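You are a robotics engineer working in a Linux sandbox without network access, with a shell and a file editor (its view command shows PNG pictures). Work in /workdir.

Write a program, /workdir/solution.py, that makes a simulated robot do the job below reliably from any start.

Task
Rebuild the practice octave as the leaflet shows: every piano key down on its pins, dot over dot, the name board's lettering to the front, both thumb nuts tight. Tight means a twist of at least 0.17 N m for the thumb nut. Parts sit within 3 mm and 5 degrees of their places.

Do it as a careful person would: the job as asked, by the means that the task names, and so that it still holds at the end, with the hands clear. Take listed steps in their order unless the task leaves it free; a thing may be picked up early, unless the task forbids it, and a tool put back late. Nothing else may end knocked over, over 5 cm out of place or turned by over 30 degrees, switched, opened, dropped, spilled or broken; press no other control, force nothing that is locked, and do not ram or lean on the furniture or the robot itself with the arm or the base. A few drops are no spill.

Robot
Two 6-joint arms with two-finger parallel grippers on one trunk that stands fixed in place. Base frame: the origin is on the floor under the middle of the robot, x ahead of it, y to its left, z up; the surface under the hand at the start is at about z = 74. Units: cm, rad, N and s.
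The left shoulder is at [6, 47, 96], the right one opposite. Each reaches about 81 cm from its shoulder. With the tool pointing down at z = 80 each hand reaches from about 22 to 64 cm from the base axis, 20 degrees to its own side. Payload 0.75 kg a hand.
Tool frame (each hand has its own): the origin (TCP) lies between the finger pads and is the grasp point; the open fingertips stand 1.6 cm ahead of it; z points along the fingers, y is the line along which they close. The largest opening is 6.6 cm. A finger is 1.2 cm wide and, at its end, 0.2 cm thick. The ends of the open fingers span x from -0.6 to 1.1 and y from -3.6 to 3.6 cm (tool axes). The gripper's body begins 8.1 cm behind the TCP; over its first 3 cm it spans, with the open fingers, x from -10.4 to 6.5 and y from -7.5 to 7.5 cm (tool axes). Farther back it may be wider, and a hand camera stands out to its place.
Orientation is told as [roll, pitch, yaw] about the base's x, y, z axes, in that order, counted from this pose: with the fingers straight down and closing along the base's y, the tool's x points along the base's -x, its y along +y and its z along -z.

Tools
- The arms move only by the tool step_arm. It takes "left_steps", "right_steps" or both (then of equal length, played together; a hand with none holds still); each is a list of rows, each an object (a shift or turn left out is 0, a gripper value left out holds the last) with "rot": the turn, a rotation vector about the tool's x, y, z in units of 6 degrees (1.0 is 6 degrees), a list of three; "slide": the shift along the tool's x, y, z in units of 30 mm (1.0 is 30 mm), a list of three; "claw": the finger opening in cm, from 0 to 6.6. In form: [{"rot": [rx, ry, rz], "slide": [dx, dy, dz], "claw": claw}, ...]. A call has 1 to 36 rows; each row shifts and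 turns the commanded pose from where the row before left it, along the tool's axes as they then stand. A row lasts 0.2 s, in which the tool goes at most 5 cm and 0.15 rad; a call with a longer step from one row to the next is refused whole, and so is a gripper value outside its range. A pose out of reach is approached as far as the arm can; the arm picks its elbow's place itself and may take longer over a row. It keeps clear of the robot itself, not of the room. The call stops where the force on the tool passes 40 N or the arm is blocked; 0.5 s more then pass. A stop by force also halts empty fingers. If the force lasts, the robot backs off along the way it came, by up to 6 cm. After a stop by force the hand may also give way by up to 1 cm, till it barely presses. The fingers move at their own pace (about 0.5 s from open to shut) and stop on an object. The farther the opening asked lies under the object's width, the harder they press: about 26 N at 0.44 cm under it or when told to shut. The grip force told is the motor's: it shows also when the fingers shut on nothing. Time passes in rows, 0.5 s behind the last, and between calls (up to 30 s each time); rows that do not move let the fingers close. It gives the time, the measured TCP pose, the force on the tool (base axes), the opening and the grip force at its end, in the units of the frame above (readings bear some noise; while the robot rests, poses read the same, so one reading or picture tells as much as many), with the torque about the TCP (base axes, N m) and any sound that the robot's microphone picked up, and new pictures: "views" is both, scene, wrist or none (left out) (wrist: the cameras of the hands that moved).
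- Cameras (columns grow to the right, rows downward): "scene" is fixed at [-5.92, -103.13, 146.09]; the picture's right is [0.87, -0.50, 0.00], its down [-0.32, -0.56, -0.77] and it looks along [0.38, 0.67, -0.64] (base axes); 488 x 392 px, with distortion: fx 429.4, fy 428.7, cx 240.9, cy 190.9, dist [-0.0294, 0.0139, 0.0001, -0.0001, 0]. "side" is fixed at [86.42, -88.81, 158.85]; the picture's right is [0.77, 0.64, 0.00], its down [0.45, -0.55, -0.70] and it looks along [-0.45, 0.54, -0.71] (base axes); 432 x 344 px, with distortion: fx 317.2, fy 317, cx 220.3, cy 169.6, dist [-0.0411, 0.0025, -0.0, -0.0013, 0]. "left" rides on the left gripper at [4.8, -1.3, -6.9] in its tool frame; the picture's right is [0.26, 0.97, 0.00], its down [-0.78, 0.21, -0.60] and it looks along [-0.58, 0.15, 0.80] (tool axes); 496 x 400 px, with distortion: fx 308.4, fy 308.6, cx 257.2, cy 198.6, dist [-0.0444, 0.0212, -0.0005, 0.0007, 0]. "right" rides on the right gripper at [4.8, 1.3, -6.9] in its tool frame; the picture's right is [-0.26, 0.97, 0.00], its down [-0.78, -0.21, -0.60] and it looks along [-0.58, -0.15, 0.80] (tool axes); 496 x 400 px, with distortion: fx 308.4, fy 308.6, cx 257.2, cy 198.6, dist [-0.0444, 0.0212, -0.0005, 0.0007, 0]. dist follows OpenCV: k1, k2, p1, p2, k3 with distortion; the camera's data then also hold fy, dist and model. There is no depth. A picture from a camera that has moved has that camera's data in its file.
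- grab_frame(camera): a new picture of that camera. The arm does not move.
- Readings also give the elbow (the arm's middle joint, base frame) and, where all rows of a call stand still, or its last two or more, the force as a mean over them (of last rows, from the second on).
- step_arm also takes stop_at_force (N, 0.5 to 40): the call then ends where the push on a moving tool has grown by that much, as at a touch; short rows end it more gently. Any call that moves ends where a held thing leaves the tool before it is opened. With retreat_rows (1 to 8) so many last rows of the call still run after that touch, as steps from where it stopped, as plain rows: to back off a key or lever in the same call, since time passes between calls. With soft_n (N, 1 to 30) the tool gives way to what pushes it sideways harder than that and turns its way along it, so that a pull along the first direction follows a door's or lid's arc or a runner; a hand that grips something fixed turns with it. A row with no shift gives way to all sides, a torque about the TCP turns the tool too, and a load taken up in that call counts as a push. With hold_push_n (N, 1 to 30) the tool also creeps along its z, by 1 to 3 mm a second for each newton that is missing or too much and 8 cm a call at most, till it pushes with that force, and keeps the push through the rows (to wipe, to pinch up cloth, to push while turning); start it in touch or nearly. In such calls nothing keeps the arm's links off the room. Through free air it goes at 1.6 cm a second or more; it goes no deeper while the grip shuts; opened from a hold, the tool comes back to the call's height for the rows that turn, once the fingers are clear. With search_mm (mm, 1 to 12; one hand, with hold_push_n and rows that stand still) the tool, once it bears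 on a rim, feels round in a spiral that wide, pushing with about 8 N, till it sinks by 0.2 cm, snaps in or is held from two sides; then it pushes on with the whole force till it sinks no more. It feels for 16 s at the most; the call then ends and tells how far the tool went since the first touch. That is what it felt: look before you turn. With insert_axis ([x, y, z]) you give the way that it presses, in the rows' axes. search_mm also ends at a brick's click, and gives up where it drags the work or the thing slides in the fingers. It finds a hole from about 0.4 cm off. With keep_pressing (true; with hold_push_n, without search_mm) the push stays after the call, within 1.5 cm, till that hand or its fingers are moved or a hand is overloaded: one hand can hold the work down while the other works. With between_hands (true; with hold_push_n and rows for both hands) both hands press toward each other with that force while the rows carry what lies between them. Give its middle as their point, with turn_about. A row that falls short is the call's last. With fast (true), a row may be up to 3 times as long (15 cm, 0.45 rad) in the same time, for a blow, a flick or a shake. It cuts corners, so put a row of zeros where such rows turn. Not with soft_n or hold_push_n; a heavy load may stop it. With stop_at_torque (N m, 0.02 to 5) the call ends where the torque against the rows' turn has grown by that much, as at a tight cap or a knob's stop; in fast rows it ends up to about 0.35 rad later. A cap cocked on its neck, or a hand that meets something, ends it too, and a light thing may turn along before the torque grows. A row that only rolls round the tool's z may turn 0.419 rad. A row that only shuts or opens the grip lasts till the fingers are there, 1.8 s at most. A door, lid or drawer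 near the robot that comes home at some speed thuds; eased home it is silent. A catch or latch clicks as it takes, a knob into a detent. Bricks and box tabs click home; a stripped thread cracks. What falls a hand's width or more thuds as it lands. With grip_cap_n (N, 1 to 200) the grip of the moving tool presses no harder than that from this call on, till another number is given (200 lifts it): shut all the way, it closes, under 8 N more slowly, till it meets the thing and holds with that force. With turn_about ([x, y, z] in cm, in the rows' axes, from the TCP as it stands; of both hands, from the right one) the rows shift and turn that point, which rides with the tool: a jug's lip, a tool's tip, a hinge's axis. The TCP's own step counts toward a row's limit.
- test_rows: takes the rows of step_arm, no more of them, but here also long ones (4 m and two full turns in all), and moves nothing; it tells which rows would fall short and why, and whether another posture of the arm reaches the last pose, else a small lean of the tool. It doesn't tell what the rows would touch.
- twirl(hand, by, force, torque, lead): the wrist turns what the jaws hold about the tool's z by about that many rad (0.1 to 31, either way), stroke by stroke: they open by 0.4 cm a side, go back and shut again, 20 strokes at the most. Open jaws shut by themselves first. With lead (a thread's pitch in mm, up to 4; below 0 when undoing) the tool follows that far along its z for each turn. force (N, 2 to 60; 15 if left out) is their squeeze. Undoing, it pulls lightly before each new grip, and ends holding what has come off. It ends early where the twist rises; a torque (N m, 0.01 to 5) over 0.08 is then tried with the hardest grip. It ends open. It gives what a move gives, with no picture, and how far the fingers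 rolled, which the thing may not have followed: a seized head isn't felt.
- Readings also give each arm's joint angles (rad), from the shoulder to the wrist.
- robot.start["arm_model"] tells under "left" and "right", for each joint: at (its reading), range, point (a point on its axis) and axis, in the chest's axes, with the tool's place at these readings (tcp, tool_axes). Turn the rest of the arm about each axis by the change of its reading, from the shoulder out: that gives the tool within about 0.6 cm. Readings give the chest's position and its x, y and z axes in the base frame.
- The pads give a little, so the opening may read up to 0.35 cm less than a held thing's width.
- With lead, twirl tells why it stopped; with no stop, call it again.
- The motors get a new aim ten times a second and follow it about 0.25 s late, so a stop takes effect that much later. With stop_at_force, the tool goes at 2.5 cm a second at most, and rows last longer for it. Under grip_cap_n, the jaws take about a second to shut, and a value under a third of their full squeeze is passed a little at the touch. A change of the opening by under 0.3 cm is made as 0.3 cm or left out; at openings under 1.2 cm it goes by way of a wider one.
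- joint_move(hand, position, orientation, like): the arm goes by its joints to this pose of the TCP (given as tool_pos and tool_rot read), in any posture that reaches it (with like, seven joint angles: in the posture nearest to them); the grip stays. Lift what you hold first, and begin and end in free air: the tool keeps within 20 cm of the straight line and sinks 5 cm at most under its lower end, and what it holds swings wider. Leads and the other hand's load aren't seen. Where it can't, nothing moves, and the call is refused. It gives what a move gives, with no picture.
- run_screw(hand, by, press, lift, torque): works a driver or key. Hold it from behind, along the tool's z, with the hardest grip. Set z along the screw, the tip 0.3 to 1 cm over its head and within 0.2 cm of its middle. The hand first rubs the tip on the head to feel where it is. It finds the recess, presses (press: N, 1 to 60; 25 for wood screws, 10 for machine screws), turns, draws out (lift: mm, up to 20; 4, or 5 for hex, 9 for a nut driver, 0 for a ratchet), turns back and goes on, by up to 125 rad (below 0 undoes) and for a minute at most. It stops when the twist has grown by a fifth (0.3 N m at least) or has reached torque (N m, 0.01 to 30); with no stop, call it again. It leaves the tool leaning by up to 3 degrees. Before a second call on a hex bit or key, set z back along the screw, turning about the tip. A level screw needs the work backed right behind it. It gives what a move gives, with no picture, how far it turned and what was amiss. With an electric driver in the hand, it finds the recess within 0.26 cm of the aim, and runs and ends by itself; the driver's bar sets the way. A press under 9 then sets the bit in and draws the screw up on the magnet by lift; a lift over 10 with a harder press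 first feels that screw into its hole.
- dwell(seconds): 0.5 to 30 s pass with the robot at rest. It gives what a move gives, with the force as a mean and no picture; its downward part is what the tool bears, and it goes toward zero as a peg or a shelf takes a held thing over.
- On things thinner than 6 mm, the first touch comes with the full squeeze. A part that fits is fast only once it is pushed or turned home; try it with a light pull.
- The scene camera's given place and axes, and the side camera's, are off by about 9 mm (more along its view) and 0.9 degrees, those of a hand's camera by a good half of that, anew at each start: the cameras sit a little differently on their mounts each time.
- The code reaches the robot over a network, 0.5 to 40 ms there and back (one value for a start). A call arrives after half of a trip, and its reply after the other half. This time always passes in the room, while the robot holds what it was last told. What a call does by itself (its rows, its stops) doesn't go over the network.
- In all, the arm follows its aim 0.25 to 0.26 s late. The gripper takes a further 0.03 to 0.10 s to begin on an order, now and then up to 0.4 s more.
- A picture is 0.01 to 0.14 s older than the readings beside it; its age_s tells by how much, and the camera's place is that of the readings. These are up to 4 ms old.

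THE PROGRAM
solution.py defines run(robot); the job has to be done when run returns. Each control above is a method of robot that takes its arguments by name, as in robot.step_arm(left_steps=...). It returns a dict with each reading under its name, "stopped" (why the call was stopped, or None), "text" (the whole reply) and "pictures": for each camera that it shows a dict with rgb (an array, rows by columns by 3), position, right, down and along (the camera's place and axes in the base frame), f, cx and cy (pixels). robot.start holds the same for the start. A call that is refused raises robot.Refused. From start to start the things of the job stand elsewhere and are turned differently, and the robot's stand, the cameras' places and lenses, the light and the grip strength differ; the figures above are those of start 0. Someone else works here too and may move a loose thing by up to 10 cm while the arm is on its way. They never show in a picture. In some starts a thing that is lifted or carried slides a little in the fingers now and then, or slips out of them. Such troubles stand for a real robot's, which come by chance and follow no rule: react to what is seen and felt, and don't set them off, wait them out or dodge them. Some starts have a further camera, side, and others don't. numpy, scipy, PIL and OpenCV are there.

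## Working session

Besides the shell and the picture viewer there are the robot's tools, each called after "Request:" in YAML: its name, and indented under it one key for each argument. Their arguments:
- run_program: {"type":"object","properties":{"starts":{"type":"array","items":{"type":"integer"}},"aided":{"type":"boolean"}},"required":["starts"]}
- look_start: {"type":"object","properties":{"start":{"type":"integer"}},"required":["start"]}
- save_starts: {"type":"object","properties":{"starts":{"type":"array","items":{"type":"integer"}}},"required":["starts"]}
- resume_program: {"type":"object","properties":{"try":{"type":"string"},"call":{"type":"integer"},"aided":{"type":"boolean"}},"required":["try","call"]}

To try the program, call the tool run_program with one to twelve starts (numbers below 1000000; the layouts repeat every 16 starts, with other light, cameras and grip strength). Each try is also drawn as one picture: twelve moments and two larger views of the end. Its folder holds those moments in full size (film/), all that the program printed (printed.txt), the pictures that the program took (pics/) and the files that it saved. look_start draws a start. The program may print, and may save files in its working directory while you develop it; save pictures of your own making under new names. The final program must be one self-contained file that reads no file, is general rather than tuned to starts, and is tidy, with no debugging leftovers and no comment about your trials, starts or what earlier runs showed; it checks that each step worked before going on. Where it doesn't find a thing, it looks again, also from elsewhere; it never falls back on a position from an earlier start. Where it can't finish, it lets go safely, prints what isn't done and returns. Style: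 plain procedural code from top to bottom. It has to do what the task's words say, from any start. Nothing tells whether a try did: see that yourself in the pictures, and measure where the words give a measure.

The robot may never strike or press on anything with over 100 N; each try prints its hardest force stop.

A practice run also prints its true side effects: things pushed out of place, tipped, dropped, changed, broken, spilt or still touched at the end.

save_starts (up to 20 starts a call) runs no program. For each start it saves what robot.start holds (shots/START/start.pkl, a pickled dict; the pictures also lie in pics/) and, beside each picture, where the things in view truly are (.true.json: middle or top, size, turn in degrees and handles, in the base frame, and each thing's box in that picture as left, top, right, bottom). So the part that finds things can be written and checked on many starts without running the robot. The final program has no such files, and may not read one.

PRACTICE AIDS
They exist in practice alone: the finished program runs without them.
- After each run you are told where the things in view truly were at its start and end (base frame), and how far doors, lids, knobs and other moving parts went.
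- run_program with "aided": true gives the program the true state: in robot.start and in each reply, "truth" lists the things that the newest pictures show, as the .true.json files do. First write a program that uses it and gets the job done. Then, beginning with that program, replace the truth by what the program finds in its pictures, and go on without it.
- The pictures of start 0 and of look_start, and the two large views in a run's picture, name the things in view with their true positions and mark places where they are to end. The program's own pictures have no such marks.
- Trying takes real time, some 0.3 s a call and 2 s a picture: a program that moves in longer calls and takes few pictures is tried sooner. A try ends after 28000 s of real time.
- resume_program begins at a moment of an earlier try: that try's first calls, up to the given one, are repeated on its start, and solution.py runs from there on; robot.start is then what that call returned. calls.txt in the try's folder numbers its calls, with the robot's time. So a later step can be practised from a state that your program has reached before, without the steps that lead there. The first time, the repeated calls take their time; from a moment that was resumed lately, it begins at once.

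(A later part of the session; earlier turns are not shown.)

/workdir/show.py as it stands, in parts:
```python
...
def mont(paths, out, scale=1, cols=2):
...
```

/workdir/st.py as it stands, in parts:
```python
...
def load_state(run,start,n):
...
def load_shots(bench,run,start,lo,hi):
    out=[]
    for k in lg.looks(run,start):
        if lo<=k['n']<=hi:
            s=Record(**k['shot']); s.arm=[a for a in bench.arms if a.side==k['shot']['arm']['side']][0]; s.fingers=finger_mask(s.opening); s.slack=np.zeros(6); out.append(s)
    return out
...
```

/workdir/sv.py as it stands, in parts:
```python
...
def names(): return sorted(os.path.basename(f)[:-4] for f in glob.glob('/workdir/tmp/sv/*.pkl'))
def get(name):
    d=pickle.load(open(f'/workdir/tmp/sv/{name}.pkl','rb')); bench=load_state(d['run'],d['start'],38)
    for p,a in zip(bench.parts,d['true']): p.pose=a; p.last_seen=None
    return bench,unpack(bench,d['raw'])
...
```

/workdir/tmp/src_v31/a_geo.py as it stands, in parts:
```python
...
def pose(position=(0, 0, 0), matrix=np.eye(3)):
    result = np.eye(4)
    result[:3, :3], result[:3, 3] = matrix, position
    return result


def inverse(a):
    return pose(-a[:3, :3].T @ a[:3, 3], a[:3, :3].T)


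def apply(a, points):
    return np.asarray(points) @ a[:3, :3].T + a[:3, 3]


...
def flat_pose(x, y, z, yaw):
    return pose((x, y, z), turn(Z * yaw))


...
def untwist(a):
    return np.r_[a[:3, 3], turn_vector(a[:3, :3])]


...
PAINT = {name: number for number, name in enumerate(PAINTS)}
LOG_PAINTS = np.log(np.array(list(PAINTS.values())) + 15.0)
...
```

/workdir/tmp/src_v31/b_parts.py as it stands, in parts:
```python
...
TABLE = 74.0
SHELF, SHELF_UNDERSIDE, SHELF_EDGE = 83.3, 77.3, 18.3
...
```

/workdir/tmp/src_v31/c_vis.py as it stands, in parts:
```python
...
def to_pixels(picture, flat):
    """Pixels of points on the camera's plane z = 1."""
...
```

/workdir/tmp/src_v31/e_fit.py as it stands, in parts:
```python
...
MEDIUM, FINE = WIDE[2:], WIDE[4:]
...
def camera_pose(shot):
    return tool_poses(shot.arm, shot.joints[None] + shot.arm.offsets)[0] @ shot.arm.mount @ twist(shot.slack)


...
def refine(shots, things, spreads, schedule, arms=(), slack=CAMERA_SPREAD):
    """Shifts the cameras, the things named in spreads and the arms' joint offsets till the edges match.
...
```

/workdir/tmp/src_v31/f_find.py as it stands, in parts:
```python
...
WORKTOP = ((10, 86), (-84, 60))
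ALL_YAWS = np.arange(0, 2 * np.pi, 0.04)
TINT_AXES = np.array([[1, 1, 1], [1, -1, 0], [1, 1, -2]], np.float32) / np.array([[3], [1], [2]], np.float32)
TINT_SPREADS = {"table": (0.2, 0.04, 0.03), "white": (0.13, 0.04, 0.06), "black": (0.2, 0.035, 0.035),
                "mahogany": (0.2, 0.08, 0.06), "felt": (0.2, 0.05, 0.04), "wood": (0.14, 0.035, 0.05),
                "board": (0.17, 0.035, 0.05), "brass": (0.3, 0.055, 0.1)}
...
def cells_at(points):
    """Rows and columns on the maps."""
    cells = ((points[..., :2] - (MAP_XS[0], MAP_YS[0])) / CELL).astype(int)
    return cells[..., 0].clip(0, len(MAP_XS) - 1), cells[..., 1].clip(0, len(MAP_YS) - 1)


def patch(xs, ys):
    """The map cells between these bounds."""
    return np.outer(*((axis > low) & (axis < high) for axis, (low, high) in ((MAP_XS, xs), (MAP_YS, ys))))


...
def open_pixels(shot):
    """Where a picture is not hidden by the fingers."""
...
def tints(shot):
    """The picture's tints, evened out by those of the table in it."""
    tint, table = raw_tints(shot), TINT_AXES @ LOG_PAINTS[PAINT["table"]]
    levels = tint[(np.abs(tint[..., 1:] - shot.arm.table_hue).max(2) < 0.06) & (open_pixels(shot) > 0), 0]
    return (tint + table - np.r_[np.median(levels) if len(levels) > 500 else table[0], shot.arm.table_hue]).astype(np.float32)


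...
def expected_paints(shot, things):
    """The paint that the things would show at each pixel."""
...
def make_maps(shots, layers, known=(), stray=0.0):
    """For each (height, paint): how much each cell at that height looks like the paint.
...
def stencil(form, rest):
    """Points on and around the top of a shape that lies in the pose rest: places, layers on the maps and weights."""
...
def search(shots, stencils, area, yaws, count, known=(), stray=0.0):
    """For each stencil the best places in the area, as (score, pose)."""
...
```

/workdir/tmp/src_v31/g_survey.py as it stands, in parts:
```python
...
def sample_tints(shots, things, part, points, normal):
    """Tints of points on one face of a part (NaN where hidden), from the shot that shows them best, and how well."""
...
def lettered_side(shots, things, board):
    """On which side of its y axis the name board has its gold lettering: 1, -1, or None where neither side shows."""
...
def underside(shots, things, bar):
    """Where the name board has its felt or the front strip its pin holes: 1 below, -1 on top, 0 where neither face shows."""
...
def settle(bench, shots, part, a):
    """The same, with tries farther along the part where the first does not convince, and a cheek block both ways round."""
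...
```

View /workdir/tmp/a.png

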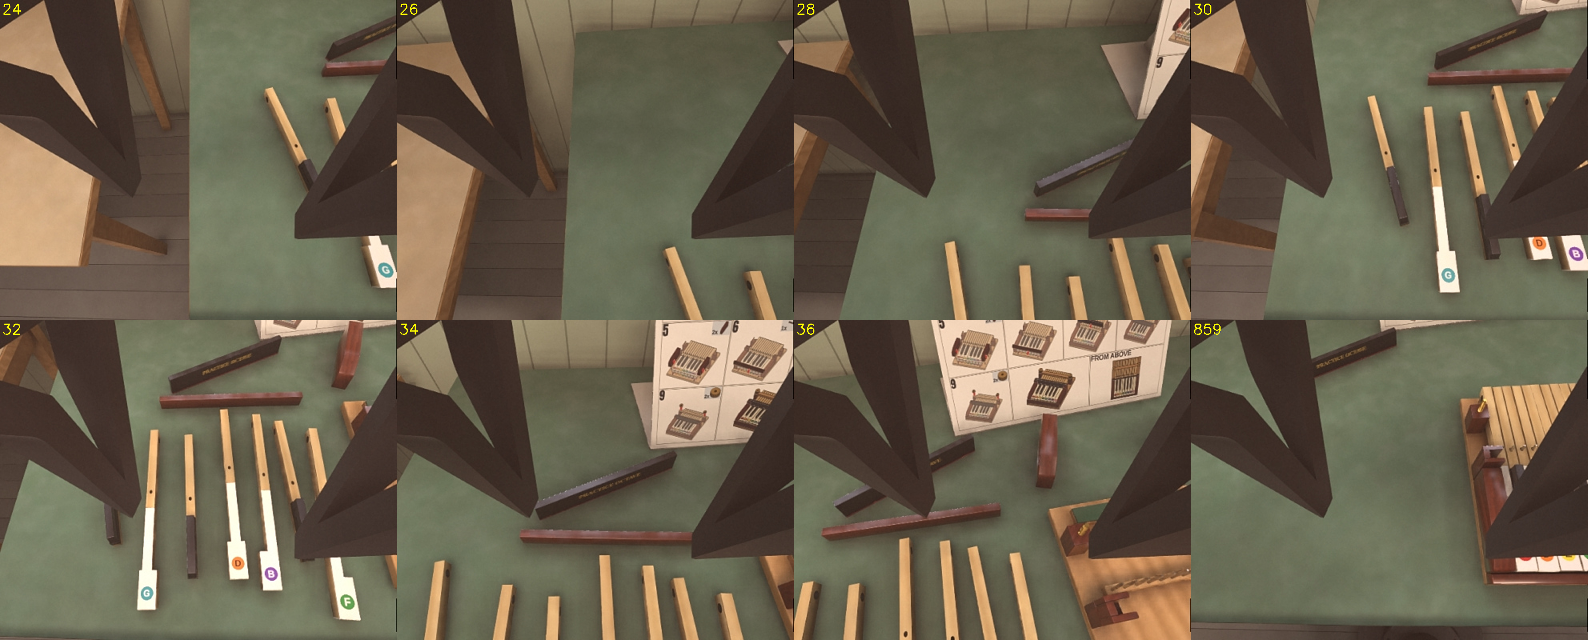

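```bash
cd /workdir && cat > tmp/t.py <<'EOF'
from st import *
bench=load_state(31,136,44); shots=load_shots(bench,31,136,0,44)
refine(shots,bench.things,{},MEDIUM)
p=bench.parts[16]; print(p.pose, p.last_seen)
pat=stencil(p.form,pose(Z*TABLE)); print(set(pat.layers))
hits=search(shots,[pat],patch(*WORKTOP),ALL_YAWS,14)[0]
for s,a in hits: print(round(s,2),untwist(a)[[0,1,5]])
true=flat_pose(63.2,15.33,74,1.993)
print(settle(bench,shots,p,true), untwist(p.pose))
layers=sorted(set(pat.layers)); maps=make_maps(shots,layers)
pts=apply(p.pose,np.c_[pat.points,np.zeros(len(pat.points))])
for n,l in enumerate(layers):
    m=[k==l for k in pat.layers]; print(l, maps[n][cells_at(pts[m])].round(2))
for s in shots:
    q=apply(inverse(camera_pose(s)@np.eye(4)),apply(p.pose,[(x,0,3.4) for x in np.arange(-9,10,1.)])); flat=q[:,:2]/q[:,2:]
    px=to_pixels(s.picture,flat[None]); ok=cv2.remap(open_pixels(s),*px,0)[0]>0
    if ok.sum()>3: print(s.n, np.median(cv2.remap(tints(s),*px,1)[0][ok],axis=0)-LOG_PAINTS[PAINT['black']]@TINT_AXES.T, ok.sum())
print(lettered_side(shots,bench.things,p), underside(shots,bench.things,p))
EOF
python - < tmp/t.py
```

```text
None None
{(np.float64(77.6), 'black'), (np.float64(77.6), 'table')}
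0.78 [ 18.9   -60.9    -1.563]
0.76 [19.5   18.    -1.563]
0.75 [19.2   6.    1.56]
0.72 [19.2   -8.1   -1.563]
0.72 [ 18.9   -51.3    -1.563]
0.69 [ 19.2   -32.7    -1.563]
0.67 [ 18.9 -19.8   1.6]
0.66 [ 19.2   -70.5    -1.563]
0.65 [19.5  27.6   1.56]
0.65 [20.4   60.    -1.523]
0.64 [ 18.   -27.     1.64]
0.64 [31.5 50.4  0. ]
0.63 [21.6   59.4   -1.403]
0.62 [23.4   60.    -1.243]
0.48589871292517606 [63.147 15.355 74.     0.    -0.     1.992]
(np.float64(77.6), 'black') [0.57 0.57 0.5  0.57 0.59 0.59 0.75 0.64 0.81 0.77 0.79 0.77 0.8  0.8  0.81 0.8  0.82 0.82 0.81 0.81 0.87 0.77 0.74 0.74 0.64 0.72 0.71 0.45 0.4  0.4  0.23 0.35 0.54
 0.32 0.32 0.32 0.19 0.33 0.38 0.33 0.33 0.37 0.24 0.26 0.3  0.22 0.22 0.22 0.23 0.24 0.24 0.21 0.21 0.28 0.19 0.21 0.21 0.31 0.26 0.29 0.29 0.35 0.33]
(np.float64(77.6), 'table') [0.   0.12 0.82 0.91 0.95 0.09 0.96 0.95 0.   0.95 0.   0.96 0.   0.97 0.   0.97 0.   0.97 0.   0.97 0.   0.97 0.   0.97 0.   0.97 0.   0.97 0.   0.97 0.   0.97 0.
 0.97 0.   0.97 0.   0.97 0.   0.97 0.   0.97 0.   0.97 0.   0.97 0.   0.97 0.97 0.97 0.97 0.97]
15 [-0.047  0.006  0.045] 14
17 [ 0.063 -0.028  0.062] 19
24 [-0.144  0.061  0.062] 11
28 [ 0.417 -0.045 -0.12 ] 12
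30 [-0.068  0.052  0.061] 19
32 [-0.047  0.037  0.048] 19
34 [ 0.384 -0.032 -0.104] 19
36 [0.077 0.029 0.03 ] 7
38 [0.017 0.036 0.052] 13
1 1
```

```bash
cd /workdir && cat > tmp/t.py <<'EOF'
from st import *
bench=load_state(31,136,44); shots=load_shots(bench,31,136,0,44)
refine(shots,bench.things,{},MEDIUM)
ims=[]
for s in shots:
    e=expected_paints(s,bench.things)==PAINT['shelf']
    if e.mean()>.01:
        im=bgr(s.picture).copy(); m=cv2.rotate(e.astype(np.uint8),cv2.ROTATE_180); im=cv2.convertScaleAbs(im,alpha=1.6)
        im[cv2.morphologyEx(m,cv2.MORPH_GRADIENT,np.ones((2,2)))>0]=(0,255,255); cv2.putText(im,str(s.n),(5,35),0,1.2,(0,255,255),2); ims.append(im)
print(len(ims), SHELF_EDGE, SHELF, bench.arms[0].shoulder)
mont(ims[:8],'/workdir/tmp/a.png',.8,4)
EOF
python - < tmp/t.py; sed -n 1,12p src/b_parts.py
```

```text
4 18.3 83.3 [  6.01 -47.03  96.02]


# ---------------------------------------------------------------- the octave: x to the back, y to the left, z up

TABLE = 74.0
SHELF, SHELF_UNDERSIDE, SHELF_EDGE = 83.3, 77.3, 18.3
SHADE = 0.13  # the lowest edge of a thing is lost in its own shadow
BOARD = 1.7
KEY_BED = BOARD + 1.15
BALANCE_X = 15.2
WHITE_KEYS = {"red": 0.49, "orange": 0.0, "yellow": -0.49, "green": 0.49, "teal": 0.165, "blue": -0.165,
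              "purple": -0.49, "pink": 0.0}  # dot colour: how far the tail lies off the head's middle
```

View /workdir/tmp/a.png

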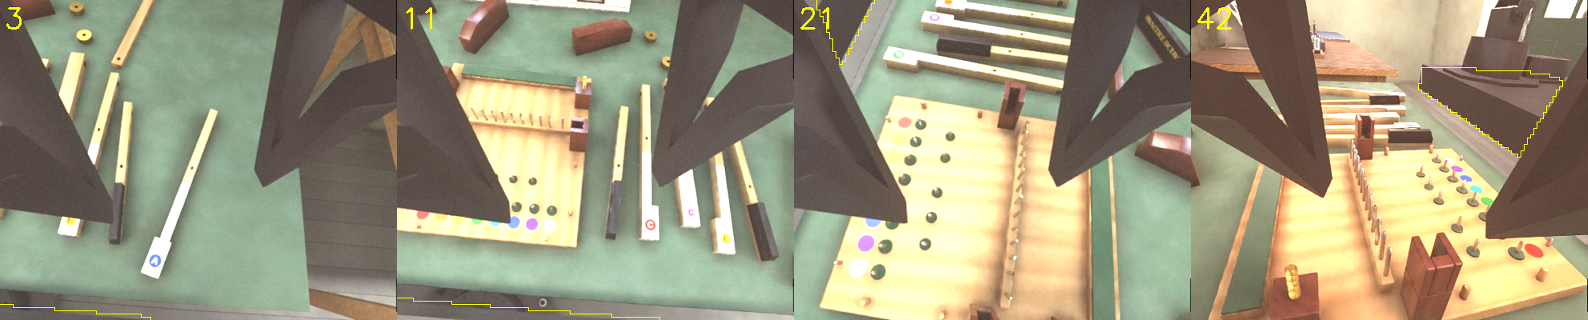

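```bash
cd /workdir && sed -n '/^def get/,$p' sv.py | cut -c1-220; cat t_loc2.py | cut -c1-220; cat two.sh; cat > tmp/t.py <<'EOF'
from sv import *
D={'name':[],'black':[],'strip':[],'cheek':[]}
for nm in names()[::2]:
    bench,shots=get(nm)[:2]
    for p in bench.parts:
        if p.kind in D:
            xs={'name':np.arange(-9,10,1.),'black':np.arange(-9,-4,.5),'strip':np.arange(-9,10,1.),'cheek':np.arange(-2,5,.5)}[p.kind]
            for s in shots:
                size,f=sample_tints([s],bench.things,p,[(x,0,p.form.high[2]) for x in xs],Z)
                if size>.012: D[p.kind].append(np.r_[np.nanmedian(f,axis=0)-LOG_PAINTS[PAINT['black' if p.kind in('name','black') else 'mahogany']]@TINT_AXES.T,size])
for k,v in D.items():
    v=np.array(v); sp=np.array(TINT_SPREADS['black' if k in('name','black') else 'mahogany'])
    print(k,len(v),'\n',np.percentile(v[:,:3],(2,10,50,90,98),axis=0).T.round(2),'\n',np.corrcoef(v[:,:3].T).round(1)[[0,0,1],[1,2,2]], 'poor', (((v[:,:3]/sp)**2).sum(1)/2>3.5).mean())
pickle.dump(D,open('tmp/tops.pkl','wb'))
EOF
python - < tmp/t.py
```

```text
def get(name):
    d=pickle.load(open(f'/workdir/tmp/sv/{name}.pkl','rb')); bench=load_state(d['run'],d['start'],38)
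    for p,a in zip(bench.parts,d['true']): p.pose=a; p.last_seen=None
    return bench,unpack(bench,d['raw'])
if __name__=='__main__':
    todo=sorted({tuple(map(int,re.search(r'(\d+)_start(\d+)',f).groups())) for f in glob.glob('runs/0[12]*/state_38.pkl')})
    todo=list({s:(r,s) for r,s in todo if r>=19}.values())
    for r,s in todo[int(sys.argv[1])::int(sys.argv[2])]:
        try: make(r,s)
        except Exception as e: print(r,s,'ERR',repr(e)[:100])
# locate on cached surveys: python t_loc2.py K N [names]
from sv import *
for name in (sys.argv[3:] or names())[int(sys.argv[1])::int(sys.argv[2])]:
    bench,shots=get(name); true=[p.pose for p in bench.parts]
    for p in bench.parts: p.pose=None
    t=time.process_time(); locate(bench,shots); out=[]
    for k,p in enumerate(bench.parts):
        if p.pose is None: out.append(f'{p.name}:None'); continue
        same=[a for q,a in zip(bench.parts,true) if q.name==p.name]
        d=min(norm((a-p.pose)[:2,3])+(0 if p.kind=='nut' else 10*abs(np.sin((yaw_of(a)-yaw_of(p.pose))/(1 if p.kind in('strip','rail') else 2)))) for a in same)
        if d>.8: out.append(f'{p.name}:{d:.1f}')
        if any(q.pose is not None and norm((q.pose-p.pose)[:2,3])<1.5 for q in bench.parts[:k]): out.append(f'{p.name}:DUP')
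    print(name,'L',int(name.split('_')[1])%16,out,round(time.process_time()-t),flush=True)
# two.sh script args : runs "script 0 2" and "script 1 2" side by side
cd /workdir; export OMP_NUM_THREADS=1 OPENBLAS_NUM_THREADS=1; s=$1; shift
python $s 0 2 "$@" > tmp/o0.txt 2>&1 & python $s 1 2 "$@" > tmp/o1.txt 2>&1; wait; sort tmp/o0.txt tmp/o1.txt > tmp/o.txt
name 73 
 [[-0.2  -0.14 -0.05  0.24  0.49]
 [-0.03 -0.01  0.02  0.04  0.04]
 [-0.1  -0.07  0.02  0.04  0.05]] 
 [-0.7 -0.8  0.7] poor 0.1232876712328767
black 390 
 [[-0.21 -0.12 -0.02  0.18  0.65]
 [-0.05 -0.    0.02  0.04  0.05]
 [-0.09 -0.05 -0.01  0.02  0.03]] 
 [-0.6 -0.1  0.6] poor 0.05897435897435897
strip 65 
 [[-0.16 -0.09  0.01  0.1   0.19]
 [-0.14 -0.08 -0.04  0.01  0.03]
 [-0.17 -0.13 -0.06 -0.01  0.03]] 
 [-0.7 -0.8  0.8] poor 0.07692307692307693
cheek 141 
 [[-0.15 -0.09 -0.03  0.14  0.4 ]
 [-0.11 -0.03  0.02  0.08  0.1 ]
 [-0.17 -0.1   0.03  0.07  0.08]] 
 [-0.8 -0.9  0.9] poor 0.05673758865248227
```

```bash
cd /workdir && ls && wc -l src/*.py
```

```text
__pycache__
build.sh
bundle.py
calls.py
camp.py
chk.py
dev.py
ed.py
endviews.py
ex_cal.py
ex_lib.py
ex_nut.py
final.py
fit_finger.py
fit_frame.py
fit_frame2.py
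fit_frame3.py
fit_kin.py
fit_kin2.py
fit_parts.py
fit_parts2.py
fit_sag.py
fit_sag2.py
fit_sag3.py
fit_sag4.py
fit_sag5.py
fit_sag6.py
lg.py
lk.py
main.py
main_cheek.py
main_drop.py
main_name.py
memprof.py
mk.sh
mock.py
models_dev.py
nt.sh
nutcrop.py
ortho.py
pics
rec.py
runs
shim.py
shots
show.py
solution.py
src
st.py
start0
sv.py
sysid.py
sysid2.py
t_col.py
t_col2.py
t_dbg.py
t_dot.py
t_far.py
t_ff.py
t_find.py
t_fric.py
t_letter.py
t_loc.py
t_loc2.py
t_loc3.py
t_mount.py
t_nut.py
t_parts.py
t_plan.py
t_search.py
t_survey.py
t_view.py
t_wide.py
t_z.py
t_zoom.py
tmp
tp.sh
tr.py
two.sh
Run 029: 10/12 (2 OOM-killed). Run 030 = dev build tmp/src_v30 on 120-128,130
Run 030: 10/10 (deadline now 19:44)
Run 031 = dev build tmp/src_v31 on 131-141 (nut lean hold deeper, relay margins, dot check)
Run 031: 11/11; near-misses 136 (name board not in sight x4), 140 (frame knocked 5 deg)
   139 src/a_geo.py
    19 src/b_fing.py
   193 src/b_parts.py
   148 src/c_vis.py
   191 src/d_arm.py
   139 src/e_fit.py
   168 src/f_find.py
   345 src/g_survey.py
   184 src/h_room.py
   174 src/i_start.py
   516 src/j_hold.py
   418 src/k_fit.py
  2634 total
```

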